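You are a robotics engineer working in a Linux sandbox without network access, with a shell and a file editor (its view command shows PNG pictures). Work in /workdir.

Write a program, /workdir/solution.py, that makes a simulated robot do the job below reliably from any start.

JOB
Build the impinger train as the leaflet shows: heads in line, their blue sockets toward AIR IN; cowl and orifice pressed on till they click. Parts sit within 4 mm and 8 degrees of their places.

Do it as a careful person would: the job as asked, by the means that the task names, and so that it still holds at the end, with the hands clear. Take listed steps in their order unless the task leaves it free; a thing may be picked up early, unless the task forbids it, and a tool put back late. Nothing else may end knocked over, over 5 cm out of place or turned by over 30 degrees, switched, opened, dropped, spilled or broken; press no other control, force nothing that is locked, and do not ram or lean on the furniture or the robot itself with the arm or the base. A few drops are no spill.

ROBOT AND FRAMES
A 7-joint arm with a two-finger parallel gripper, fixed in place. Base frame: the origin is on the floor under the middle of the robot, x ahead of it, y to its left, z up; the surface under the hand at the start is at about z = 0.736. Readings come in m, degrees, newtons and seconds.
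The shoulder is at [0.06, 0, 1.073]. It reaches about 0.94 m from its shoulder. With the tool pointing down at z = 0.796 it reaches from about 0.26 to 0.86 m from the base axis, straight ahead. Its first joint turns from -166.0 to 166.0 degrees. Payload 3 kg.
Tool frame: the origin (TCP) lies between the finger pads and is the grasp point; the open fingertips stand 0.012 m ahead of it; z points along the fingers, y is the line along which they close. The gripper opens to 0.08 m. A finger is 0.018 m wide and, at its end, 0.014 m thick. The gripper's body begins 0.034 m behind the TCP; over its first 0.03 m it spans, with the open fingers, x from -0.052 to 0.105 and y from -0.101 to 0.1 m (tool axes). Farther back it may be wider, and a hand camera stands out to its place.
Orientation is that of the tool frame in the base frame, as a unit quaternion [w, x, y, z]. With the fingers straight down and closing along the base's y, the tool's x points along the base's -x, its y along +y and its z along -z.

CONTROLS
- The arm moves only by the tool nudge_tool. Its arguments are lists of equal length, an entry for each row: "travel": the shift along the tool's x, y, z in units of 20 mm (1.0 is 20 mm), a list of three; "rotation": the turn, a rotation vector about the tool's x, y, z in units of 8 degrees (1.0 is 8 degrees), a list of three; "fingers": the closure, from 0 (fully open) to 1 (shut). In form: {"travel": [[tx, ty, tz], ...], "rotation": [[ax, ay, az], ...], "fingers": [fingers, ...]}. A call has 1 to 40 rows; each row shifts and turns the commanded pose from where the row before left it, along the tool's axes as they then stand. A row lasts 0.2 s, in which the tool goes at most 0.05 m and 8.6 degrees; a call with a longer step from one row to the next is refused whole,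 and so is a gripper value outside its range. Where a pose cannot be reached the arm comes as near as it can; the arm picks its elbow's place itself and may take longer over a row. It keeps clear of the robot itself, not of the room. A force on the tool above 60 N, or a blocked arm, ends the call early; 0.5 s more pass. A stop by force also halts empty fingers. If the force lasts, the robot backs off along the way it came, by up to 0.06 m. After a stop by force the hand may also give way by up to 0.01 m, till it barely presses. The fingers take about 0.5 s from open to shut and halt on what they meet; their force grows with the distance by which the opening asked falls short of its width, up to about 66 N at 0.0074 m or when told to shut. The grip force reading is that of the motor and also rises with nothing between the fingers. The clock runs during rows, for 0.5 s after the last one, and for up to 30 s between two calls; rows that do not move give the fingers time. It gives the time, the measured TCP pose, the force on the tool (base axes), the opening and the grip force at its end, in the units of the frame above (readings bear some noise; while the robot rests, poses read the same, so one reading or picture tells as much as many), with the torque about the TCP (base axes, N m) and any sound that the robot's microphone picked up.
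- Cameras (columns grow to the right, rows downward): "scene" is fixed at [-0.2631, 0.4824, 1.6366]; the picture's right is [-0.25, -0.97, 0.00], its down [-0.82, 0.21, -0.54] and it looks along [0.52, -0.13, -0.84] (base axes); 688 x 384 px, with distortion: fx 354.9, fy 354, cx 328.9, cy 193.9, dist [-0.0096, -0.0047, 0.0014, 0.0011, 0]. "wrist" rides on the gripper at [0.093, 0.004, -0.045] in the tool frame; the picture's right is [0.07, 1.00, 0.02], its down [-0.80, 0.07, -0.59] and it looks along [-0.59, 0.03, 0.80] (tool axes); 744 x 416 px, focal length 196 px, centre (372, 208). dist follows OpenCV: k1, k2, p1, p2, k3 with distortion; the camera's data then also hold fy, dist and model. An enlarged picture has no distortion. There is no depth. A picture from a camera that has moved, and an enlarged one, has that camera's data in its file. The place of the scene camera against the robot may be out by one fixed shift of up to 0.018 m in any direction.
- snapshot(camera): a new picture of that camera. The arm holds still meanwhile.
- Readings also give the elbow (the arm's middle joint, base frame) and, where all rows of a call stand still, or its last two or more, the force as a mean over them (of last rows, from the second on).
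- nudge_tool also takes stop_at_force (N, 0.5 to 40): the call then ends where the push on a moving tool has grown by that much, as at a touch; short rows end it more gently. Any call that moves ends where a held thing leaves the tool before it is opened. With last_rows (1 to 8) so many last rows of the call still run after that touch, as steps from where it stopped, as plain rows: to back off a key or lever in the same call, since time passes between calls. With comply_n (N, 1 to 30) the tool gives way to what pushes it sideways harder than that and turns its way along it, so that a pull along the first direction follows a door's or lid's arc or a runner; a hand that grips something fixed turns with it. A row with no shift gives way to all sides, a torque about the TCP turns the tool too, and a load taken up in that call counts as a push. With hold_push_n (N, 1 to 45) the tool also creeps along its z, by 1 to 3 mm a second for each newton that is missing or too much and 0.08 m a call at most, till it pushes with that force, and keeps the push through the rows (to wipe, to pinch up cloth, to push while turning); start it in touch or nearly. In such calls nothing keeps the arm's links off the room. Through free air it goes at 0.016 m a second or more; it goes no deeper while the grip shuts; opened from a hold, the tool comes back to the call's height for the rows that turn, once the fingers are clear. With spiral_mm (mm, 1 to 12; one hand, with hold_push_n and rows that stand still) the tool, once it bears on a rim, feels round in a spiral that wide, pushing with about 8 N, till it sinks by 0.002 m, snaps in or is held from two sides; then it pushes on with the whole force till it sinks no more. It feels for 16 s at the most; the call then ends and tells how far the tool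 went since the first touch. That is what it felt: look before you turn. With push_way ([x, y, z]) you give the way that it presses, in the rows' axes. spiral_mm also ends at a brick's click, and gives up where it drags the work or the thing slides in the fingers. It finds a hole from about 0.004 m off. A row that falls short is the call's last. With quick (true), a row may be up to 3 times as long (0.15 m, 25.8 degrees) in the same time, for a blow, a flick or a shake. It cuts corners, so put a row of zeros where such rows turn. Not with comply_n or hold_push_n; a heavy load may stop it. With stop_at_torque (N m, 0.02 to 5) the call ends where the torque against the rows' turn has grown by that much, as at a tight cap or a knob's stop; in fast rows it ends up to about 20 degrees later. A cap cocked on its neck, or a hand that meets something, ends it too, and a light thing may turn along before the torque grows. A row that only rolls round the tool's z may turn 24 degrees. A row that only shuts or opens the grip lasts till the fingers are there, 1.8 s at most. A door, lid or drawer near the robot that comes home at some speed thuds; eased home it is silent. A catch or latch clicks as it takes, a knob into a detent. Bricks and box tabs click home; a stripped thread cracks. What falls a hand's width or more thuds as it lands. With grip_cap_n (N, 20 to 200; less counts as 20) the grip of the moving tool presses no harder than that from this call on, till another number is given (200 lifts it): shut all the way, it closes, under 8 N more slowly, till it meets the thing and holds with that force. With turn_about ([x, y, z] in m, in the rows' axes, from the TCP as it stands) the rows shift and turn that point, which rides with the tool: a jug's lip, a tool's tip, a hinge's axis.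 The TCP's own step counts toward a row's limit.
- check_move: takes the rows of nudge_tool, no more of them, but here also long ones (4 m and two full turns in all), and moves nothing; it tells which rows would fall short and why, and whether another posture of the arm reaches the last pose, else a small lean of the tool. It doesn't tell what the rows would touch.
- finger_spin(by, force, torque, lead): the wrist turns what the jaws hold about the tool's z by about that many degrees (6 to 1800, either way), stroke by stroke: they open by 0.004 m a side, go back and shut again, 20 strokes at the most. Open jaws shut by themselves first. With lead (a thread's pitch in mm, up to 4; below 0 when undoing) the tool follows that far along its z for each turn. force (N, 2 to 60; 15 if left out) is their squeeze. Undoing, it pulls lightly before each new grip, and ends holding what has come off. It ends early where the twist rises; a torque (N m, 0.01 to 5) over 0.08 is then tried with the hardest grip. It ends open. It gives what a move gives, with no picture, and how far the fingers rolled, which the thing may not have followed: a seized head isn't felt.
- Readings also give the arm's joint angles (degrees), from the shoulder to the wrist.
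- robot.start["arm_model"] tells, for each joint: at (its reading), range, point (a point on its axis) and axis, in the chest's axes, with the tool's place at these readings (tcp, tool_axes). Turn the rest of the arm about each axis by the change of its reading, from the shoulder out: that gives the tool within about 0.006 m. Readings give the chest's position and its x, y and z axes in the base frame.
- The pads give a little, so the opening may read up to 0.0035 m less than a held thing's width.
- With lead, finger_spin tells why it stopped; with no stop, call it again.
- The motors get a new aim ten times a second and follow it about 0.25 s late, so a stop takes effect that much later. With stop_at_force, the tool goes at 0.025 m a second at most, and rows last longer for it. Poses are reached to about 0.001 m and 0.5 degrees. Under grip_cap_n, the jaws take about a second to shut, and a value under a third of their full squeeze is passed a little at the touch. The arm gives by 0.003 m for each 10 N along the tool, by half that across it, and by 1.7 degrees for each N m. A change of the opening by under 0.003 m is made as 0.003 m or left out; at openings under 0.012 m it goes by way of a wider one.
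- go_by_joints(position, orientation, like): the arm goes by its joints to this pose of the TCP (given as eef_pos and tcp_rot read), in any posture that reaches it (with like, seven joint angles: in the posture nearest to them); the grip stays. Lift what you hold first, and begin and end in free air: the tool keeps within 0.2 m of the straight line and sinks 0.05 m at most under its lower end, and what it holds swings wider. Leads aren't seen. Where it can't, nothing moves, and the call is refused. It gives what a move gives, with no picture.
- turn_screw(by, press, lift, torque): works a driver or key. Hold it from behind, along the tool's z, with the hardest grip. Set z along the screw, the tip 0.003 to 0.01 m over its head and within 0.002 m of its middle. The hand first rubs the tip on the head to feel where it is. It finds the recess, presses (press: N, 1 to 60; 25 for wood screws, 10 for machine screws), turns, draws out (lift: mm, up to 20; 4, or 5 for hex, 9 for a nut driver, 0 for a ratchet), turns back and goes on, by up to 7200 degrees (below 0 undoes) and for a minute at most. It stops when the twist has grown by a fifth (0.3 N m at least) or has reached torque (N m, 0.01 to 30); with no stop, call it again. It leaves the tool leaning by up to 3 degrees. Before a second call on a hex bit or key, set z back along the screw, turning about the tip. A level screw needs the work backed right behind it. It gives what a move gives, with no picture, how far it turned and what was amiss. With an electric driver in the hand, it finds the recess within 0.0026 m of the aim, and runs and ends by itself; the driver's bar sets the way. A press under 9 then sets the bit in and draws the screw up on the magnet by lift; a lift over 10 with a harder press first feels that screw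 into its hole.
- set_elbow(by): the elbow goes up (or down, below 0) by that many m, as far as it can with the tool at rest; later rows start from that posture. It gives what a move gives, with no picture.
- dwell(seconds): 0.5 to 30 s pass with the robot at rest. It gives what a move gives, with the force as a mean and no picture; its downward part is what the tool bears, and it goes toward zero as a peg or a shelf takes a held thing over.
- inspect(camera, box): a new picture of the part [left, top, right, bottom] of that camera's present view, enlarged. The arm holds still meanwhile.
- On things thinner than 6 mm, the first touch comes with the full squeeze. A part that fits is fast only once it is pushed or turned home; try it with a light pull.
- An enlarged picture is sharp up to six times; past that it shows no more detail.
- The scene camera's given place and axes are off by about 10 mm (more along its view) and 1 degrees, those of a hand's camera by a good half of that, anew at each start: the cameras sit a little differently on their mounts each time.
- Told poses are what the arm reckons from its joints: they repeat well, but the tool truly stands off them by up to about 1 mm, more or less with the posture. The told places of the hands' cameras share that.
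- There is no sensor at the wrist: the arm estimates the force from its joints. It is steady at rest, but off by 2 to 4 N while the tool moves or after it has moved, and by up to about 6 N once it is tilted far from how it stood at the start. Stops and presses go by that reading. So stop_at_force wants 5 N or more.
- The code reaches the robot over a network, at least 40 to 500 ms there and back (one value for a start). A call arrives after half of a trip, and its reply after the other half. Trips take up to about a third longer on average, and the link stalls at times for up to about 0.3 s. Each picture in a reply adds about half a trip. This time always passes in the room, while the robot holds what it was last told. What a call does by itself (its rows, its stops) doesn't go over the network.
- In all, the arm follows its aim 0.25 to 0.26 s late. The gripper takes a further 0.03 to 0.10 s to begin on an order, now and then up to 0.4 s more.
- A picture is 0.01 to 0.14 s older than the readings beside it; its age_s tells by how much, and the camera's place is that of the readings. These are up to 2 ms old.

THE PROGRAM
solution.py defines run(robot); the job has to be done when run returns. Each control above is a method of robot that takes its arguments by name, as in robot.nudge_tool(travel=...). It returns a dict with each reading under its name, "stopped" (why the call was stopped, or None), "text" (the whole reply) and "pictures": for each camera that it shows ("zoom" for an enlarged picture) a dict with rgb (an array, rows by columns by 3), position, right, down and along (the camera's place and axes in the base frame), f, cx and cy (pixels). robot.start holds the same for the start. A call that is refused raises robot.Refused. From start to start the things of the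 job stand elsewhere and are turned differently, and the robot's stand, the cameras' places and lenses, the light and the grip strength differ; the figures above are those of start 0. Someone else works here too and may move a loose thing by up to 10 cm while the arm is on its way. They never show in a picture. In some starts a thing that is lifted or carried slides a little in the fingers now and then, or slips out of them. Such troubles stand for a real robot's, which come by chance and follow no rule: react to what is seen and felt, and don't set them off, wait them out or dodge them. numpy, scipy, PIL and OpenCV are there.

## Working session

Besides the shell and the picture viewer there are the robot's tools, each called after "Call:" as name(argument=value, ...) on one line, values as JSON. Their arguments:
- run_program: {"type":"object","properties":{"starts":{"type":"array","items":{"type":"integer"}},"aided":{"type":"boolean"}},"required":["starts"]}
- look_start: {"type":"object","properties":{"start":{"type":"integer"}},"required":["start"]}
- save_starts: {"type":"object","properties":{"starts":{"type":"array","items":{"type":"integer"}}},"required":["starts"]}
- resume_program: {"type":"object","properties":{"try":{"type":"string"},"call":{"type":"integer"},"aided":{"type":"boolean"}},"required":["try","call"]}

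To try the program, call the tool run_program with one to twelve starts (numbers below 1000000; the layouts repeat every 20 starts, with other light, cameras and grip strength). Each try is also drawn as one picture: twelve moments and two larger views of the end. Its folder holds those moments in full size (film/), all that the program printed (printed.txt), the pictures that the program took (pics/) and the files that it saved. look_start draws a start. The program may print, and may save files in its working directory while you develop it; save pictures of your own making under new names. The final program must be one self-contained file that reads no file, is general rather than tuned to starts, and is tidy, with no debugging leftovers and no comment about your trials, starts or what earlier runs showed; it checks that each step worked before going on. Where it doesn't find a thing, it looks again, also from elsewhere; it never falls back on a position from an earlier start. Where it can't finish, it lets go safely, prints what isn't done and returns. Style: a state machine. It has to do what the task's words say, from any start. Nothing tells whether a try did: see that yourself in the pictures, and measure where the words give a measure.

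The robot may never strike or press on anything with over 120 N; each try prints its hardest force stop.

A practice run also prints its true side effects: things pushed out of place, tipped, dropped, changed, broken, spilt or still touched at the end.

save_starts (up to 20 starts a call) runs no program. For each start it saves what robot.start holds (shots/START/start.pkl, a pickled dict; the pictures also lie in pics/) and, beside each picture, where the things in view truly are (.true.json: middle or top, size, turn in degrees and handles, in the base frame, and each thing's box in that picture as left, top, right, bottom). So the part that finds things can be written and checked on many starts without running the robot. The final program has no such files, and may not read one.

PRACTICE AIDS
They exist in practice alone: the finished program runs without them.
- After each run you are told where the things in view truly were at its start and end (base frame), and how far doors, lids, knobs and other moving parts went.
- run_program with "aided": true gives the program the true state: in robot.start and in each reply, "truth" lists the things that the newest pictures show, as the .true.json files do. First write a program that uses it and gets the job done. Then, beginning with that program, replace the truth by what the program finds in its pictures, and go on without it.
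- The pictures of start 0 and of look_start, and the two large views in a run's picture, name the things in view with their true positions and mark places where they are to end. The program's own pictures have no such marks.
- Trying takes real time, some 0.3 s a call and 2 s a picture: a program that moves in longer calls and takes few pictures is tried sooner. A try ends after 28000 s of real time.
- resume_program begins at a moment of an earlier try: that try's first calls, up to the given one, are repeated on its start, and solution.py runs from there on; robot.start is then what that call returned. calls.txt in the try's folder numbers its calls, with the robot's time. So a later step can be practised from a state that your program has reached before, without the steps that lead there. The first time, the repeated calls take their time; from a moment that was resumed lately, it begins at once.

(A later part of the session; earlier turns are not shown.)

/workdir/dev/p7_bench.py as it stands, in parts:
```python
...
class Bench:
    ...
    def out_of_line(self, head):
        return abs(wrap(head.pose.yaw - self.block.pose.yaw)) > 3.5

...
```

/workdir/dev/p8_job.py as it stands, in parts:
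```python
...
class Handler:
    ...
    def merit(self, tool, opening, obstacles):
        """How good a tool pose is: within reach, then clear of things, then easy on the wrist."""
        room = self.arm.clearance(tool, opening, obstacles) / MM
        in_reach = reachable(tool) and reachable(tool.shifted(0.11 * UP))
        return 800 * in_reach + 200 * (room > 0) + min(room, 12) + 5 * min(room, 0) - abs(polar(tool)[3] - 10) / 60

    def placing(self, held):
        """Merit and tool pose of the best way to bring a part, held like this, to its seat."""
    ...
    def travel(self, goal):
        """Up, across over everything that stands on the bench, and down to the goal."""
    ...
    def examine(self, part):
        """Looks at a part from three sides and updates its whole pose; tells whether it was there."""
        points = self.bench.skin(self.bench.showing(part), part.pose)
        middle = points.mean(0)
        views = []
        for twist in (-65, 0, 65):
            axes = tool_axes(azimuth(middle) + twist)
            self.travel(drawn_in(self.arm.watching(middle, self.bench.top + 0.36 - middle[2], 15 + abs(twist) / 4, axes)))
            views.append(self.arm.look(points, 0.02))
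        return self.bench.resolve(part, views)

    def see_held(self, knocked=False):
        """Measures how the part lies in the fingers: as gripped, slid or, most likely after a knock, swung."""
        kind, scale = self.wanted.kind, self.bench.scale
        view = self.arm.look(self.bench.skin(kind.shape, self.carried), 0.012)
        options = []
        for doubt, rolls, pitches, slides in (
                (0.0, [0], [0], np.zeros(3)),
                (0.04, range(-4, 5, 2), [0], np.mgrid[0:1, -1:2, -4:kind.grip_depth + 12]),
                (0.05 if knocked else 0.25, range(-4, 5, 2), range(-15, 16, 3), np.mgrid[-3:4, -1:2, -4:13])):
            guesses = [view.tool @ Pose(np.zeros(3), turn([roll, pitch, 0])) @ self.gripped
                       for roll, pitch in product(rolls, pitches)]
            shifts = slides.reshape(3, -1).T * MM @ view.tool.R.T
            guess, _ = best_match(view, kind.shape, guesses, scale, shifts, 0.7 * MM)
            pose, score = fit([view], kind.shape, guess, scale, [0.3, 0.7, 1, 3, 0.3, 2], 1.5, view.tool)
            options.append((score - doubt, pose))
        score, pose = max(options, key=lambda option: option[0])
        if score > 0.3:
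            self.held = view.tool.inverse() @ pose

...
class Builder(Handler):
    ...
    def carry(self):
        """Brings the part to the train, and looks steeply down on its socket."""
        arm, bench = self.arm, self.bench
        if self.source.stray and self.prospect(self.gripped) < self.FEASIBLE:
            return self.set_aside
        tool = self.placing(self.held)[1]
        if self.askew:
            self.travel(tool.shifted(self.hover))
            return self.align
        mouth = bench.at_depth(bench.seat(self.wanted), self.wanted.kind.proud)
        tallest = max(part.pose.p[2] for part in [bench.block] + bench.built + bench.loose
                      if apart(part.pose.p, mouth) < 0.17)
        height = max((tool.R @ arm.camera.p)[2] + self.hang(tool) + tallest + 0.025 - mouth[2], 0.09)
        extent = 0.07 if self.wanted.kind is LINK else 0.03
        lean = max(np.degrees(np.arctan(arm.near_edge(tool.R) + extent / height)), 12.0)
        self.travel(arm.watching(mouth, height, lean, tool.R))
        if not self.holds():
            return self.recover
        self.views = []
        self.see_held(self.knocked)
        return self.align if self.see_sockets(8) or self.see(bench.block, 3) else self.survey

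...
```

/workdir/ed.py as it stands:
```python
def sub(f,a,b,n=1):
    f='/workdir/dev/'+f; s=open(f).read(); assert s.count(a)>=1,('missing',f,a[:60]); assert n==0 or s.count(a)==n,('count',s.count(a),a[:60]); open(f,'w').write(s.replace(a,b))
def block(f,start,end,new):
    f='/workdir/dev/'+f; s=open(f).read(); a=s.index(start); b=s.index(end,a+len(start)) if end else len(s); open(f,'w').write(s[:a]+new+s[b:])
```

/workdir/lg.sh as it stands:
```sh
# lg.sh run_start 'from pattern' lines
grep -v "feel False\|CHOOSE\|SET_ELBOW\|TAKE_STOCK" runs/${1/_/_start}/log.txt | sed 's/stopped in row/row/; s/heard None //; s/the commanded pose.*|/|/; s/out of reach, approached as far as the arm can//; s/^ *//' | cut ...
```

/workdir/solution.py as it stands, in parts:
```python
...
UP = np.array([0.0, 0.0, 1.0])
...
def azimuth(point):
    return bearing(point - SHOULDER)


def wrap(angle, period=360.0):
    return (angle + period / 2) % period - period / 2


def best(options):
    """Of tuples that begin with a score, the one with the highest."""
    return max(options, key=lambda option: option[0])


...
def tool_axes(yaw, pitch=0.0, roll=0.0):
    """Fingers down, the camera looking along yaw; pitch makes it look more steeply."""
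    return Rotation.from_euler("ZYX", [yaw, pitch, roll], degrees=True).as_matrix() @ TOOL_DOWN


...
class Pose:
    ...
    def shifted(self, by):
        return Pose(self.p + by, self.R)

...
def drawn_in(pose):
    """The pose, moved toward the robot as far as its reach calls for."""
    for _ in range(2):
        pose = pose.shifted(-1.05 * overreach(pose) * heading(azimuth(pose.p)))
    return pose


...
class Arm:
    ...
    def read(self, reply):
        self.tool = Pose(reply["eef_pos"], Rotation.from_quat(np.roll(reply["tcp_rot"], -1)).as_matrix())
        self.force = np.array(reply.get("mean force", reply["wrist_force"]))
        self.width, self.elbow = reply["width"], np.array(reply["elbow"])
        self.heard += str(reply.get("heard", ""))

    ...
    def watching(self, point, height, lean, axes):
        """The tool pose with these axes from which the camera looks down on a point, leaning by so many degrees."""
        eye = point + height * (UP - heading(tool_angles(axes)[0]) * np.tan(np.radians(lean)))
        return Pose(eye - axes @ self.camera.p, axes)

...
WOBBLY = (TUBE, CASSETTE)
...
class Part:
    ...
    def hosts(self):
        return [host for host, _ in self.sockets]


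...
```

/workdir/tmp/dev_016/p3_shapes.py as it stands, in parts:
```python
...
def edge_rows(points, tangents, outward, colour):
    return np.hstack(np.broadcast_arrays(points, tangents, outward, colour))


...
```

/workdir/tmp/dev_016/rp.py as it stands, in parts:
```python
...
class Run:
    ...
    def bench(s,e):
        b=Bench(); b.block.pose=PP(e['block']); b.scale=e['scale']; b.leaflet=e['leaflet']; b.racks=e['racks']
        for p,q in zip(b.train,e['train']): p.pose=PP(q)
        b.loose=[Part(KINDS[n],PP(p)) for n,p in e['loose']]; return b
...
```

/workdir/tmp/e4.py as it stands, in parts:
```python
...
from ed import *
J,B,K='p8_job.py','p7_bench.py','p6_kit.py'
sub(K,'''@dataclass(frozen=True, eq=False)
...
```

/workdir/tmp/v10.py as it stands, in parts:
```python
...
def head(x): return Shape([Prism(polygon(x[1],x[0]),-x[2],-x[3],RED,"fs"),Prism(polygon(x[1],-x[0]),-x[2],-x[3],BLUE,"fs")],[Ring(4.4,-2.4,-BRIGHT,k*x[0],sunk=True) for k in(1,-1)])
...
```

```bash
cd /workdir; bash lg.sh 021_26 "STRAIGHTEN link" 50 170 | head -80
```

```text
#493 t1094 STRAIGHTEN link 10 
#496 grip 32.0
#497 grip 25.7
#498 grip 19.9
#499 grip 13.7
#500 grip 7.8
#501 grip 43.7
#502 t1114 VERIFY link 10 
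#504 refit link True [0.82, 0.82] err [-0.2 0.9 -0.1] tilt 0.0/0 dyaw -0.3 seat [1.0 -0.1 0.0]
#505 refit head True [0.63, 0.63] err [-0.2 0.1 0.3] tilt 0.0/0 dyaw 0.1 seat [1.1 -0.6 0.0]
#505 refit head True [0.73, 0.73] err [0.1 0.8 0.2] tilt 0.0/0 dyaw 0.4 seat [0.7 0.1 -0.0]
#505 t1118 STRAIGHTEN link 10 
#508 grip 32.0
#509 grip 25.7
#510 grip 19.9
#511 grip 13.7
#512 grip 7.8
#513 grip 43.7
#514 t1139 VERIFY link 10 
#516 refit link True [0.81, 0.81] err [-0.1 1.0 -0.1] tilt 0.0/0 dyaw 0.0 seat [0.9 0.1 0.0]
#517 refit head True [0.63, 0.63] err [-0.1 0.3 0.3] tilt 0.0/0 dyaw 0.1 seat [1.1 -0.3 0.0]
#517 refit head True [0.74, 0.74] err [0.2 1.0 0.2] tilt 0.0/0 dyaw 0.4 seat [0.8 0.2 -0.0]
#517 t1142 STRAIGHTEN link 10 
#520 grip 32.0
#521 grip 25.7
#522 grip 19.9
#523 grip 13.7
#524 grip 7.8
#525 grip 43.7
#526 t1163 VERIFY link 10 
#528 refit link True [0.81, 0.81] err [-0.1 1.0 -0.1] tilt 0.0/0 dyaw -0.1 seat [0.8 -0.1 0.0]
#529 refit head True [0.61, 0.61] err [-0.1 0.3 0.3] tilt 0.0/0 dyaw 0.0 seat [1.1 -0.3 0.0]
#529 refit head True [0.76, 0.76] err [0.2 0.9 0.2] tilt 0.0/0 dyaw 0.3 seat [0.7 0.2 0.0]
#529 t1166 APPROACH drying tube 11 
#531 refit drying tube True [0.88, 0.88] err [0.6 0.2 -0.1] tilt 0.3/0 
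#534 refit drying tube True [0.84, 0.84] err [1.1 0.1 -0.1] tilt 0.6/0 
#534 t1177 PICK drying tube 11 [-18   0   0]
#537 grip 18.7
#537 t1184 LIFT drying tube 11 
#540 grip 30.4
#541 grip 0.0
DROP drying tube [601.7 -215.2 901.3]
#541 t1191 RECOVER drying tube 11 
#542 grip 8.2
#543 t1194 SURVEY drying tube 11 
stock True 1000 [] 4
#563 t1221 APPROACH drying tube 11 
#566 refit drying tube True [0.45, 0.87] err [0.0 0.2 -0.6] tilt 9.2/9 
#569 refit drying tube True [0.84, 0.84] err [0.2 0.0 -0.6] tilt 9.2/9 
#569 t1244 PICK drying tube 11 [-28   0   0]
```

```bash
cd /workdir && cp -r dev tmp/dev_021 2>/dev/null; python3 - <<'E'
from ed import *
sub('p8_job.py','''        if self.askew:
            self.travel(tool.shifted(self.hover))
            return self.align
''','''        if self.askew:
            if self.wanted.hosts[0].kind in WOBBLY:
                self.examine(self.wanted.hosts[0])
            self.travel(self.placing(self.held)[1].shifted(self.hover))
            return self.align
''')
sub('p7_bench.py','return abs(wrap(head.pose.yaw - self.block.pose.yaw)) > 3.5','return abs(wrap(head.pose.yaw - self.block.pose.yaw)) > 4.5')
sub('p8_job.py','score, pose = max(options, key=lambda option: option[0])','score, pose = best(options)')
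E
bash build.sh final; awk 'length>120{print FILENAME": "FNR": "length": "$0}' dev/p[0-9]*.py
python3 - <<'E'
import ast,re,collections
src=open('/workdir/solution.py').read(); t=ast.parse(src)
words=collections.Counter(re.findall(r'[A-Za-z_]\w*',re.sub(r'""".*?"""|#.*','',src,flags=re.S*0)))
names=set()
for n in ast.walk(t):
    if isinstance(n,(ast.FunctionDef,ast.ClassDef)): names.add(n.name)
    if isinstance(n,ast.alias): names.add(n.asname or n.name)
    if isinstance(n,ast.Attribute) and isinstance(n.ctx,ast.Store): names.add(n.attr)
for n in t.body:
    if isinstance(n,ast.Assign):
        for x in ast.walk(n.targets[0]):
            if isinstance(x,ast.Name): names.add(x.id)
loads={n.id for n in ast.walk(t) if isinstance(n,ast.Name) and isinstance(n.ctx,ast.Load)}|{n.attr for n in ast.walk(t) if isinstance(n,ast.Attribute) and isinstance(n.ctx,ast.Load)}
print('unused:',sorted(n for n in names if n not in loads))
for f in ast.walk(t):
    if isinstance(f,ast.FunctionDef):
        st={n.id for n in ast.walk(f) if isinstance(n,ast.Name) and isinstance(n.ctx,ast.Store)}|{a.arg for a in f.args.args}
        ld={n.id for n in ast.walk(f) if isinstance(n,ast.Name) and isinstance(n.ctx,ast.Load)}
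        u=st-ld-{'_','self'}
        if u: print(f.name,u)
E
sed -n 272,292p dev/p8_job.py
```

```text
dev/p3_shapes.py: 46: 121:             rows.append(edge_rows(self.corners[i] + self.levels, UP, self.normals[i] + self.normals[i - 1], self.colour))
dev/p8_job.py: 193: 122:             self.travel(drawn_in(self.arm.watching(middle, self.bench.top + 0.36 - middle[2], 15 + abs(twist) / 4, axes)))
dev/p8_job.py: 365: 122:                 options.append((gain + min(self.merit(tool.shifted(k * way), 0.0, obstacles) for k in (0, 1)), tool, way))
unused: ['__matmul__']
        radius, first = ((0.40, 95), (0.58, 100), (0.33, 108))[(self.tries(self.survey) - 1) % 3]
        angles = np.linspace(first, 55 - first, max(int(radius / 0.066), 6))
        self.rise()
        arm.opening = arm.opening if self.held else arm.FULL_OPENING
        self.sweep = self.sweep[-16:]
        for angle in angles if azimuth(arm.aim.p) > 27 else angles[::-1]:
            arm.move(from_polar(angle, radius, SURVEY_HEIGHT))
            self.sweep += arm.look_ahead()
        return self.take_stock if self.bench.block.pose else self.measure_block

    def measure_block(self):
        """Looks at the block from all round: that gives its place, the kit's size and the camera's true mount."""
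        arm, bench = self.arm, self.bench
        spotted = spot_block(self.sweep, BENCH_HEIGHT + BLOCK.length * MM, 0.6)
        if not spotted:
            return self.survey
        pose, scale = spotted
        views = []
        for twist, height, lean, pitch in ((-90, .33, 30, 0), (-90, .28, -15, 30), (0, .36, 20, 0), (0, .26, 20, 0),
                                           (90, .33, 30, 0), (90, .28, -15, 30), (180, .32, 12, 5)):
            arm.move(arm.watching(pose.p, height, lean, tool_axes(azimuth(pose.p) + twist, pitch)))
```

```bash
cd /workdir && python3 - <<'E'
from ed import *
sub('p3_shapes.py','''            rows.append(edge_rows(self.corners[i] + self.levels, UP, self.normals[i] + self.normals[i - 1], self.colour))
''','''            outward = self.normals[i] + self.normals[i - 1]
            rows.append(edge_rows(self.corners[i] + self.levels, UP, outward, self.colour))
''')
sub('p8_job.py','''            axes = tool_axes(azimuth(middle) + twist)
            self.travel(drawn_in(self.arm.watching(middle, self.bench.top + 0.36 - middle[2], 15 + abs(twist) / 4, axes)))
''','''            axes, height = tool_axes(azimuth(middle) + twist), self.bench.top + 0.36 - middle[2]
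            self.travel(drawn_in(self.arm.watching(middle, height, 15 + abs(twist) / 4, axes)))
''')
sub('p8_job.py','''                options.append((gain + min(self.merit(tool.shifted(k * way), 0.0, obstacles) for k in (0, 1)), tool, way))
''','''                merit = min(self.merit(pose, 0.0, obstacles) for pose in (tool, tool.shifted(way)))
                options.append((gain + merit, tool, way))
''')
E
bash build.sh final; awk 'length>120' solution.py | wc -l; wc solution.py; tail -5 solution.py
```

```text
0
 1707 10277 84570 solution.py
        print(f"Not done: {left}. The step '{state.__name__}' kept failing.")


def run(robot):
    Builder(robot).run()
```

Call:
run_program(starts=[48,49,50,51,52,53,54,55,56,57], aided=false)

```text
start 48: the program ran to its end; ended at 721 s after 332 calls; force stops 0; side effects: none; picture: runs/022_start48/film.png
truly, at the start (base frame, m): impinger bottle middle [0.336, 0.568, 0.796], turned -116.0 degrees; impinger head middle [0.465, 0.573, 0.819], turned 104.0 degrees; impinger bottle middle [0.328, 0.444, 0.796], turned -90.0 degrees; impinger head middle [0.501, 0.526, 0.819], turned -14.0 degrees; impinger bottle middle [0.338, 0.36, 0.796], turned -114.0 degrees; impinger head middle [0.537, 0.48, 0.819], turned -98.0 degrees; impinger bottle middle [0.37, 0.255, 0.796], turned -58.0 degrees; impinger head middle [0.573, 0.433, 0.819], turned -151.0 degrees; amber link tube middle [0.469, -0.053, 0.776], turned 88.0 degrees; amber link tube middle [0.466, -0.131, 0.776], turned 88.0 degrees; amber link tube middle [0.463, -0.21, 0.776], turned 88.0 degrees; inlet filter cassette middle [0.54, -0.049, 0.777], turned -4.0 degrees; drying tube middle [0.535, -0.164, 0.79], turned -89.0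 degrees; inlet cowl middle [0.524, -0.128, 0.781], turned 55.0 degrees; brass orifice middle [0.533, -0.22, 0.775], turned -28.0 degrees; cooling block middle [0.525, 0.151, 0.769], turned -65.0 degrees
truly, at the end (base frame, m): impinger bottle middle [0.336, 0.568, 0.796], turned -116.0 degrees; impinger head middle [0.465, 0.573, 0.819], turned 104.0 degrees; impinger bottle middle [0.328, 0.444, 0.796], turned -90.0 degrees; impinger head middle [0.501, 0.526, 0.819], turned -14.0 degrees; impinger bottle middle [0.338, 0.36, 0.796], turned -114.0 degrees; impinger head middle [0.537, 0.48, 0.819], turned -98.0 degrees; impinger bottle middle [0.441, 0.394, 0.766], turned 26.0 degrees; impinger head middle [0.573, 0.433, 0.819], turned -151.0 degrees; amber link tube middle [0.469, -0.053, 0.776], turned 88.0 degrees; amber link tube middle [0.466, -0.131, 0.776], turned 88.0 degrees; amber link tube middle [0.463, -0.21, 0.776], turned 88.0 degrees; inlet filter cassette middle [0.54, -0.049, 0.777], turned -4.0 degrees; drying tube middle [0.535, -0.164, 0.79], turned -89.0 degrees; inlet cowl middle [0.524, -0.128, 0.781], turned 55.0 degrees; brass orifice middle [0.533, -0.22, 0.775], turned -28.0 degrees; impinger head stand middle [0.519, 0.503, 0.796], turned -52.0 degrees
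Not done: bottle, bottle, bottle, bottle, head, head, head, head, link, link, link, drying tube, cassette, cowl, orifice. The step 'approach' kept failing.

start 49: the program ran to its end; ended at 793 s after 477 calls; force stops 0; side effects: none; picture: runs/022_start49/film.png
truly, at the start (base frame, m): impinger bottle middle [0.026, 0.66, 0.789], turned -84.0 degrees; impinger head middle [0.153, 0.796, 0.814], turned -36.0 degrees; impinger bottle middle [0.091, 0.492, 0.789], turned -26.0 degrees; impinger head middle [0.183, 0.739, 0.814], turned 133.0 degrees; impinger bottle middle [0.16, 0.459, 0.789], turned -55.0 degrees; impinger head middle [0.213, 0.681, 0.814], turned -176.0 degrees; impinger bottle middle [0.161, 0.575, 0.789], turned -18.0 degrees; impinger head middle [0.244, 0.624, 0.814], turned -71.0 degrees; amber link tube middle [0.419, 0.147, 0.767], turned 158.0 degrees; amber link tube middle [0.499, 0.114, 0.767], turned 158.0 degrees; amber link tube middle [0.579, 0.082, 0.767], turned -23.0 degrees; inlet filter cassette middle [0.44, 0.222, 0.767], turned -21.0 degrees; drying tube middle [0.558, 0.175, 0.783], turned -5.0 degrees; inlet cowl middle [0.493, 0.213, 0.772], turned -158.0 degrees; brass orifice middle [0.616, 0.151, 0.765], turned -136.0 degrees; fittings holder middle [0.514, 0.151, 0.746], turned -22.0 degrees
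truly, at the end (base frame, m): impinger bottle middle [0.275, 0.373, 0.796], turned -117.0 degrees; impinger head middle [0.275, 0.373, 0.822], turned 13.0 degrees; impinger bottle middle [0.346, 0.39, 0.796], turned -59.0 degrees; impinger head middle [0.346, 0.389, 0.822], turned 13.0 degrees; impinger bottle middle [0.49, 0.42, 0.796], turned -88.0 degrees; impinger head middle [0.418, 0.405, 0.822], turned 13.0 degrees; impinger bottle middle [0.418, 0.404, 0.796], turned -20.0 degrees; impinger head middle [0.49, 0.42, 0.822], turned 13.0 degrees; amber link tube middle [0.31, 0.381, 0.898], turned -167.0 degrees; amber link tube middle [0.382, 0.397, 0.898], turned -169.0 degrees; amber link tube middle [0.454, 0.412, 0.898], turned -169.0 degrees; inlet filter cassette middle [0.262, 0.37, 0.898], turned 53.0 degrees; drying tube middle [0.504, 0.422, 0.913], turned 22.0 degrees; inlet cowl middle [0.262, 0.37, 0.933], turned 171.0 degrees; brass orifice middle [0.504, 0.422, 0.964], turned 89.0 degrees; cooling block middle [0.382, 0.397, 0.759], turned 12.0 degrees
The impinger train is built.

start 50: the program ran to its end; ended at 948 s after 513 calls; force stops 0; side effects: none; picture: runs/022_start50/film.png
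truly, at the start (base frame, m): impinger bottle middle [0.152, 0.654, 0.792], turned -28.0 degrees; impinger head middle [0.169, 0.805, 0.817], turned -56.0 degrees; impinger bottle middle [0.04, 0.647, 0.792], turned -38.0 degrees; impinger head middle [0.21, 0.757, 0.817], turned -135.0 degrees; impinger bottle middle [0.09, 0.575, 0.792], turned -2.0 degrees; impinger head middle [0.251, 0.709, 0.817], turned -130.0 degrees; impinger bottle middle [0.209, 0.528, 0.792], turned -43.0 degrees; impinger head middle [0.291, 0.661, 0.817], turned -108.0 degrees; amber link tube middle [0.557, 0.256, 0.771], turned 94.0 degrees; amber link tube middle [0.563, 0.173, 0.771], turned 94.0 degrees; amber link tube middle [0.569, 0.089, 0.771], turned -85.0 degrees; inlet filter cassette middle [0.631, 0.27, 0.771], turned -52.0 degrees; drying tube middle [0.64, 0.147, 0.786], turned 146.0 degrees; inlet cowl middle [0.642, 0.201, 0.776], turned 130.0 degrees; brass orifice middle [0.645, 0.086, 0.769], turned -159.0 degrees; cooling block middle [0.423, 0.398, 0.763], turned -90.0 degrees
truly, at the end (base frame, m): impinger bottle middle [0.424, 0.363, 0.799], turned -43.0 degrees; impinger head middle [0.423, 0.506, 0.824], turned -91.0 degrees; impinger bottle middle [0.423, 0.505, 0.799], turned -68.0 degrees; impinger head middle [0.423, 0.435, 0.824], turned -90.0 degrees; impinger bottle middle [0.423, 0.435, 0.799], turned -47.0 degrees; impinger head middle [0.424, 0.363, 0.824], turned -91.0 degrees; impinger bottle middle [0.424, 0.292, 0.799], turned -73.0 degrees; impinger head middle [0.424, 0.292, 0.824], turned -89.0 degrees; amber link tube middle [0.423, 0.471, 0.898], turned 90.0 degrees; amber link tube middle [0.424, 0.399, 0.898], turned 91.0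 degrees; amber link tube middle [0.424, 0.328, 0.898], turned -89.0 degrees; inlet filter cassette middle [0.423, 0.52, 0.898], turned -21.0 degrees; drying tube middle [0.424, 0.279, 0.913], turned 174.0 degrees; inlet cowl middle [0.423, 0.52, 0.932], turned 163.0 degrees; brass orifice middle [0.424, 0.279, 0.962], turned -130.0 degrees; cooling block middle [0.423, 0.398, 0.763], turned -90.0 degrees
The impinger train is built.

start 51: the program ran to its end; ended at 937 s after 529 calls; force stops 0; side effects: none; picture: runs/022_start51/film.png
truly, at the start (base frame, m): impinger bottle middle [0.343, 0.455, 0.796], turned -57.0 degrees; impinger head middle [0.555, 0.531, 0.82], turned 162.0 degrees; impinger bottle middle [0.4, 0.362, 0.796], turned -49.0 degrees; impinger head middle [0.55, 0.472, 0.82], turned -62.0 degrees; impinger bottle middle [0.426, 0.427, 0.796], turned -47.0 degrees; impinger head middle [0.546, 0.412, 0.82], turned 179.0 degrees; impinger bottle middle [0.337, 0.2, 0.796], turned -106.0 degrees; impinger head middle [0.541, 0.353, 0.82], turned 80.0 degrees; amber link tube middle [0.555, -0.097, 0.777], turned 120.0 degrees; amber link tube middle [0.595, -0.166, 0.777], turned 120.0 degrees; amber link tube middle [0.635, -0.234, 0.777], turned 120.0 degrees; inlet filter cassette middle [0.613, -0.054, 0.777], turned -179.0 degrees; drying tube middle [0.672, -0.155, 0.791], turned -143.0 degrees; inlet cowl middle [0.632, -0.105, 0.782], turned -95.0 degrees; brass orifice middle [0.701, -0.205, 0.775], turned 140.0 degrees; impinger head stand middle [0.548, 0.442, 0.796], turned -94.0 degrees
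truly, at the end (base frame, m): impinger bottle middle [0.554, 0.195, 0.803], turned -96.0 degrees; impinger head middle [0.553, 0.195, 0.827], turned -113.0 degrees; impinger bottle middle [0.501, 0.071, 0.803], turned -87.0 degrees; impinger head middle [0.528, 0.133, 0.827], turned -113.0 degrees; impinger bottle middle [0.527, 0.133, 0.803], turned -55.0 degrees; impinger head middle [0.501, 0.071, 0.827], turned -113.0 degrees; impinger bottle middle [0.474, 0.008, 0.803], turned -144.0 degrees; impinger head middle [0.474, 0.008, 0.827], turned -112.0 degrees; amber link tube middle [0.54, 0.164, 0.897], turned 67.0 degrees; amber link tube middle [0.514, 0.102, 0.897], turned -114.0 degrees; amber link tube middle [0.488, 0.039, 0.897], turned -113.0 degrees; inlet filter cassette middle [0.558, 0.207, 0.897], turned -161.0 degrees; drying tube middle [0.47, -0.004, 0.911], turned -137.0 degrees; inlet cowl middle [0.558, 0.207, 0.93], turned -60.0 degrees; brass orifice middle [0.47, -0.004, 0.958], turned 154.0 degrees; cooling block middle [0.513, 0.101, 0.77], turned -113.0 degrees
The impinger train is built.

start 52: the program ran to its end; ended at 771 s after 485 calls; force stops 0; side effects: none; picture: runs/022_start52/film.png
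truly, at the start (base frame, m): impinger bottle middle [0.135, 0.724, 0.789], turned -35.0 degrees; impinger head middle [0.196, 0.776, 0.813], turned 172.0 degrees; impinger bottle middle [0.208, 0.458, 0.789], turned -75.0 degrees; impinger head middle [0.241, 0.739, 0.813], turned -135.0 degrees; impinger bottle middle [0.133, 0.522, 0.789], turned -45.0 degrees; impinger head middle [0.287, 0.701, 0.813], turned 110.0 degrees; impinger bottle middle [0.261, 0.563, 0.789], turned -103.0 degrees; impinger head middle [0.333, 0.663, 0.813], turned 62.0 degrees; amber link tube middle [0.555, 0.157, 0.77], turned 171.0 degrees; amber link tube middle [0.633, 0.145, 0.77], turned 171.0 degrees; amber link tube middle [0.711, 0.132, 0.77], turned 171.0 degrees; inlet filter cassette middle [0.559, 0.229, 0.77], turned 116.0 degrees; drying tube middle [0.674, 0.21, 0.784], turned -101.0 degrees; inlet cowl middle [0.595, 0.204, 0.774], turned -108.0 degrees; brass orifice middle [0.73, 0.201, 0.768], turned -47.0 degrees; cooling block middle [0.43, 0.367, 0.762], turned -4.0 degrees
truly, at the end (base frame, m): impinger bottle middle [0.33, 0.375, 0.796], turned -25.0 degrees; impinger head middle [0.33, 0.375, 0.82], turned -4.0 degrees; impinger bottle middle [0.531, 0.359, 0.796], turned -110.0 degrees; impinger head middle [0.397, 0.37, 0.82], turned -4.0 degrees; impinger bottle middle [0.397, 0.37, 0.796], turned -80.0 degrees; impinger head middle [0.465, 0.364, 0.82], turned -4.0 degrees; impinger bottle middle [0.464, 0.365, 0.796], turned -137.0 degrees; impinger head middle [0.531, 0.358, 0.82], turned -4.0 degrees; amber link tube middle [0.364, 0.373, 0.889], turned 177.0 degrees; amber link tube middle [0.431, 0.368, 0.889], turned 174.0 degrees;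 amber link tube middle [0.498, 0.361, 0.889], turned 174.0 degrees; inlet filter cassette middle [0.318, 0.375, 0.889], turned 126.0 degrees; drying tube middle [0.544, 0.357, 0.903], turned -90.0 degrees; inlet cowl middle [0.318, 0.375, 0.922], turned -96.0 degrees; brass orifice middle [0.544, 0.357, 0.95], turned -34.0 degrees; cooling block middle [0.43, 0.367, 0.762], turned -4.0 degrees
The impinger train is built.

start 53: the program ran to its end; ended at 870 s after 537 calls; force stops 0; side effects: none; picture: runs/022_start53/film.png
truly, at the start (base frame, m): impinger bottle middle [0.353, 0.333, 0.782], turned -62.0 degrees; impinger head middle [0.568, 0.499, 0.806], turned 137.0 degrees; impinger bottle middle [0.442, 0.4, 0.782], turned -122.0 degrees; impinger head middle [0.554, 0.44, 0.806], turned -93.0 degrees; impinger bottle middle [0.419, 0.318, 0.782], turned -78.0 degrees; impinger head middle [0.54, 0.381, 0.806], turned -50.0 degrees; impinger bottle middle [0.362, 0.195, 0.782], turned -46.0 degrees; impinger head middle [0.526, 0.322, 0.806], turned 144.0 degrees; amber link tube middle [0.53, -0.232, 0.762], turned 123.0 degrees; amber link tube middle [0.574, -0.299, 0.762], turned 123.0 degrees; amber link tube middle [0.618, -0.367, 0.762], turned 123.0 degrees; inlet filter cassette middle [0.586, -0.185, 0.763], turned -81.0 degrees; drying tube middle [0.652, -0.285, 0.777], turned -115.0 degrees; inlet cowl middle [0.607, -0.249, 0.767], turned 12.0 degrees; brass orifice middle [0.684, -0.334, 0.761], turned 135.0 degrees; impinger head stand middle [0.547, 0.411, 0.782], turned -103.0 degrees
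truly, at the end (base frame, m): impinger bottle middle [0.551, 0.081, 0.789], turned -30.0 degrees; impinger head middle [0.54, 0.149, 0.814], turned -80.0 degrees; impinger bottle middle [0.54, 0.149, 0.789], turned -82.0 degrees; impinger head middle [0.552, 0.081, 0.814], turned -80.0 degrees; impinger bottle middle [0.563, 0.014, 0.789], turned -83.0 degrees; impinger head middle [0.563, 0.013, 0.814], turned -80.0 degrees; impinger bottle middle [0.575, -0.054, 0.789], turned -80.0 degrees; impinger head middle [0.574, -0.053, 0.814], turned -79.0 degrees; amber link tube middle [0.546, 0.115, 0.885], turned -80.0 degrees; amber link tube middle [0.557, 0.047, 0.885], turned -81.0 degrees; amber link tube middle [0.569, -0.02, 0.885], turned 99.0 degrees; inlet filter cassette middle [0.538, 0.161, 0.885], turned 15.0 degrees; drying tube middle [0.577, -0.064, 0.899], turned -91.0 degrees; inlet cowl middle [0.538, 0.162, 0.918], turned 66.0 degrees; brass orifice middle [0.578, -0.061, 0.946], turned 159.0 degrees; cooling block middle [0.557, 0.048, 0.755], turned -80.0 degrees
The impinger train is built.

start 54: the program ran to its end; ended at 744 s after 480 calls; force stops 0; side effects: none; picture: runs/022_start54/film.png
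truly, at the start (base frame, m): impinger bottle middle [0.202, 0.485, 0.794], turned -48.0 degrees; impinger head middle [0.291, 0.749, 0.817], turned 15.0 degrees; impinger bottle middle [0.087, 0.5, 0.794], turned -27.0 degrees; impinger head middle [0.306, 0.692, 0.817], turned -165.0 degrees; impinger bottle middle [0.211, 0.4, 0.794], turned -54.0 degrees; impinger head middle [0.32, 0.635, 0.817], turned 50.0 degrees; impinger bottle middle [0.28, 0.39, 0.794], turned -54.0 degrees; impinger head middle [0.335, 0.578, 0.817], turned -62.0 degrees; amber link tube middle [0.584, 0.116, 0.774], turned 116.0 degrees; amber link tube middle [0.619, 0.046, 0.774], turned 118.0 degrees; amber link tube middle [0.654, -0.025, 0.774], turned 116.0 degrees; inlet filter cassette middle [0.643, 0.155, 0.775], turned -79.0 degrees; drying tube middle [0.695, 0.051, 0.788], turned -69.0 degrees; inlet cowl middle [0.657, 0.094, 0.779], turned 176.0 degrees; brass orifice middle [0.72, 0.0, 0.773], turned 38.0 degrees; fittings holder middle [0.65, 0.061, 0.755], turned -64.0 degrees
truly, at the end (base frame, m): impinger bottle middle [0.414, 0.295, 0.801], turned -79.0 degrees; impinger head middle [0.348, 0.297, 0.824], turned -1.0 degrees; impinger bottle middle [0.348, 0.296, 0.801], turned -73.0 degrees; impinger head middle [0.415, 0.295, 0.824], turned -1.0 degrees; impinger bottle middle [0.482, 0.293, 0.801], turned -86.0 degrees; impinger head middle [0.482, 0.293, 0.824], turned -2.0 degrees; impinger bottle middle [0.549, 0.291, 0.801], turned -71.0 degrees; impinger head middle [0.549, 0.291, 0.824], turned -1.0 degrees; amber link tube middle [0.381, 0.296, 0.893], turned 179.0 degrees; amber link tube middle [0.448, 0.294, 0.893], turned 177.0 degrees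; amber link tube middle [0.515, 0.291, 0.893], turned 178.0 degrees; inlet filter cassette middle [0.336, 0.296, 0.893], turned -110.0 degrees; drying tube middle [0.562, 0.29, 0.907], turned -40.0 degrees; inlet cowl middle [0.336, 0.296, 0.926], turned -154.0 degrees; brass orifice middle [0.562, 0.29, 0.954], turned 74.0 degrees; leaflet middle [0.719, 0.383, 0.873], turned -57.0 degrees
The impinger train is built.

start 55: the program ran to its end; ended at 704 s after 466 calls; force stops 0; side effects: none; picture: runs/022_start55/film.png
truly, at the start (base frame, m): impinger bottle middle [0.091, 0.678, 0.777], turned -81.0 degrees; impinger head middle [0.337, 0.7, 0.8], turned -67.0 degrees; impinger bottle middle [0.279, 0.62, 0.777], turned -60.0 degrees; impinger head middle [0.366, 0.65, 0.8], turned -68.0 degrees; impinger bottle middle [0.302, 0.547, 0.777], turned -64.0 degrees; impinger head middle [0.396, 0.6, 0.8], turned 40.0 degrees; impinger bottle middle [0.182, 0.456, 0.777], turned -47.0 degrees; impinger head middle [0.425, 0.55, 0.8], turned -67.0 degrees; amber link tube middle [0.475, 0.09, 0.757], turned 147.0 degrees; amber link tube middle [0.541, 0.048, 0.757], turned 147.0 degrees; amber link tube middle [0.606, 0.006, 0.757], turned 147.0 degrees; inlet filter cassette middle [0.507, 0.153, 0.758], turned -152.0 degrees; drying tube middle [0.603, 0.091, 0.771], turned 93.0 degrees; inlet cowl middle [0.534, 0.103, 0.762], turned 111.0 degrees; brass orifice middle [0.65, 0.061, 0.756], turned -143.0 degrees; cooling block middle [0.354, 0.374, 0.75], turned -49.0 degrees
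truly, at the end (base frame, m): impinger bottle middle [0.289, 0.449, 0.783], turned -100.0 degrees; impinger head middle [0.289, 0.448, 0.807], turned -49.0 degrees; impinger bottle middle [0.333, 0.399, 0.783], turned -19.0 degrees; impinger head middle [0.333, 0.399, 0.807], turned -49.0 degrees; impinger bottle middle [0.418, 0.299, 0.783], turned -68.0 degrees; impinger head middle [0.376, 0.35, 0.807], turned -49.0 degrees; impinger bottle middle [0.376, 0.35, 0.783], turned -65.0 degrees; impinger head middle [0.418, 0.299, 0.807], turned -49.0 degrees; amber link tube middle [0.311, 0.424, 0.875], turned -49.0 degrees; amber link tube middle [0.355, 0.374, 0.875], turned -49.0 degrees; amber link tube middle [0.397, 0.324, 0.875], turned -51.0 degrees; inlet filter cassette middle [0.281, 0.457, 0.875], turned -37.0 degrees; drying tube middle [0.426, 0.29, 0.888], turned 116.0 degrees; inlet cowl middle [0.281, 0.457, 0.906], turned -178.0 degrees; brass orifice middle [0.426, 0.29, 0.934], turned -109.0 degrees; cooling block middle [0.354, 0.374, 0.75], turned -49.0 degrees
The impinger train is built.

start 56: the program ran to its end; ended at 921 s after 521 calls; force stops 0; side effects: none; picture: runs/022_start56/film.png
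truly, at the start (base frame, m): impinger bottle middle [0.478, 0.547, 0.784], turned -87.0 degrees; impinger head middle [0.6, 0.551, 0.807], turned 95.0 degrees; impinger bottle middle [0.319, 0.392, 0.784], turned -72.0 degrees; impinger head middle [0.607, 0.494, 0.807], turned -59.0 degrees; impinger bottle middle [0.436, 0.408, 0.784], turned -65.0 degrees; impinger head middle [0.614, 0.437, 0.807], turned -99.0 degrees; impinger bottle middle [0.431, 0.246, 0.784], turned -58.0 degrees; impinger head middle [0.621, 0.38, 0.807], turned -167.0 degrees; amber link tube middle [0.453, -0.149, 0.765], turned 82.0 degrees; amber link tube middle [0.443, -0.226, 0.765], turned 82.0 degrees; amber link tube middle [0.433, -0.302, 0.765], turned 82.0 degrees; inlet filter cassette middle [0.523, -0.151, 0.765], turned -14.0 degrees; drying tube middle [0.508, -0.263, 0.778], turned -85.0 degrees; inlet cowl middle [0.495, -0.199, 0.769], turned -127.0 degrees; brass orifice middle [0.501, -0.319, 0.763], turned -13.0 degrees; cooling block middle [0.59, 0.101, 0.758], turned -100.0 degrees
truly, at the end (base frame, m): impinger bottle middle [0.607, 0.197, 0.79], turned -141.0 degrees; impinger head middle [0.608, 0.197, 0.814], turned -100.0 degrees; impinger bottle middle [0.596, 0.133, 0.79], turned -112.0 degrees; impinger head middle [0.597, 0.134, 0.814], turned -100.0 degrees; impinger bottle middle [0.585, 0.069, 0.79], turned -105.0 degrees; impinger head middle [0.586, 0.069, 0.814], turned -98.0 degrees; impinger bottle middle [0.574, 0.004, 0.79], turned -83.0 degrees; impinger head middle [0.574, 0.004, 0.814], turned -100.0 degrees; amber link tube middle [0.602, 0.165, 0.881], turned -99.0 degrees; amber link tube middle [0.591, 0.101, 0.881], turned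 -101.0 degrees; amber link tube middle [0.58, 0.037, 0.881], turned -100.0 degrees; inlet filter cassette middle [0.609, 0.209, 0.881], turned 35.0 degrees; drying tube middle [0.572, -0.008, 0.895], turned -52.0 degrees; inlet cowl middle [0.609, 0.209, 0.913], turned -77.0 degrees; brass orifice middle [0.572, -0.008, 0.94], turned 19.0 degrees; cooling block middle [0.59, 0.101, 0.758], turned -100.0 degrees
The impinger train is built.

start 57: the program ran to its end; ended at 290 s after 209 calls; force stops 0; side effects: none; picture: runs/022_start57/film.png
truly, at the start (base frame, m): impinger bottle middle [0.447, 0.57, 0.781], turned -125.0 degrees; impinger head middle [0.592, 0.551, 0.804], turned 77.0 degrees; impinger bottle middle [0.336, 0.296, 0.781], turned -74.0 degrees; impinger head middle [0.611, 0.498, 0.804], turned -72.0 degrees; impinger bottle middle [0.47, 0.444, 0.781], turned -58.0 degrees; impinger head middle [0.63, 0.444, 0.804], turned 108.0 degrees; impinger bottle middle [0.491, 0.317, 0.781], turned -114.0 degrees; impinger head middle [0.648, 0.39, 0.804], turned 156.0 degrees; amber link tube middle [0.601, -0.136, 0.763], turned 103.0 degrees; amber link tube middle [0.618, -0.21, 0.763], turned 103.0 degrees; amber link tube middle [0.636, -0.284, 0.763], turned 103.0 degrees; inlet filter cassette middle [0.666, -0.113, 0.763], turned 20.0 degrees; drying tube middle [0.691, -0.222, 0.776], turned 58.0 degrees; inlet cowl middle [0.688, -0.173, 0.767], turned 52.0 degrees; brass orifice middle [0.704, -0.276, 0.761], turned -42.0 degrees; fittings holder middle [0.652, -0.202, 0.744], turned -77.0 degrees
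truly, at the end (base frame, m): impinger bottle middle [0.447, 0.57, 0.781], turned -125.0 degrees; impinger head middle [0.592, 0.551, 0.804], turned 77.0 degrees; impinger bottle middle [0.333, 0.298, 0.781], turned -75.0 degrees; impinger head middle [0.611, 0.498, 0.804], turned -72.0 degrees; impinger bottle middle [0.47, 0.444, 0.781], turned -58.0 degrees; impinger head middle [0.63, 0.444, 0.804], turned 108.0 degrees; impinger bottle middle [0.498, 0.095, 0.788], turned -142.0 degrees; impinger head middle [0.648, 0.39, 0.804], turned 156.0 degrees; amber link tube middle [0.601, -0.136, 0.763], turned 103.0 degrees; amber link tube middle [0.618, -0.21, 0.763], turned 103.0 degrees; amber link tube middle [0.636, -0.284, 0.763], turned 103.0 degrees; inlet filter cassette middle [0.666, -0.113, 0.763], turned 20.0 degrees; drying tube middle [0.691, -0.222, 0.776], turned 58.0 degrees; inlet cowl middle [0.688, -0.173, 0.767], turned 52.0 degrees; cooling block middle [0.545, 0.18, 0.756], turned -119.0 degrees
Not done: bottle, bottle, bottle, head, head, head, head, link, link, link, drying tube, cassette, cowl, orifice. The step 'carry' kept failing.
```

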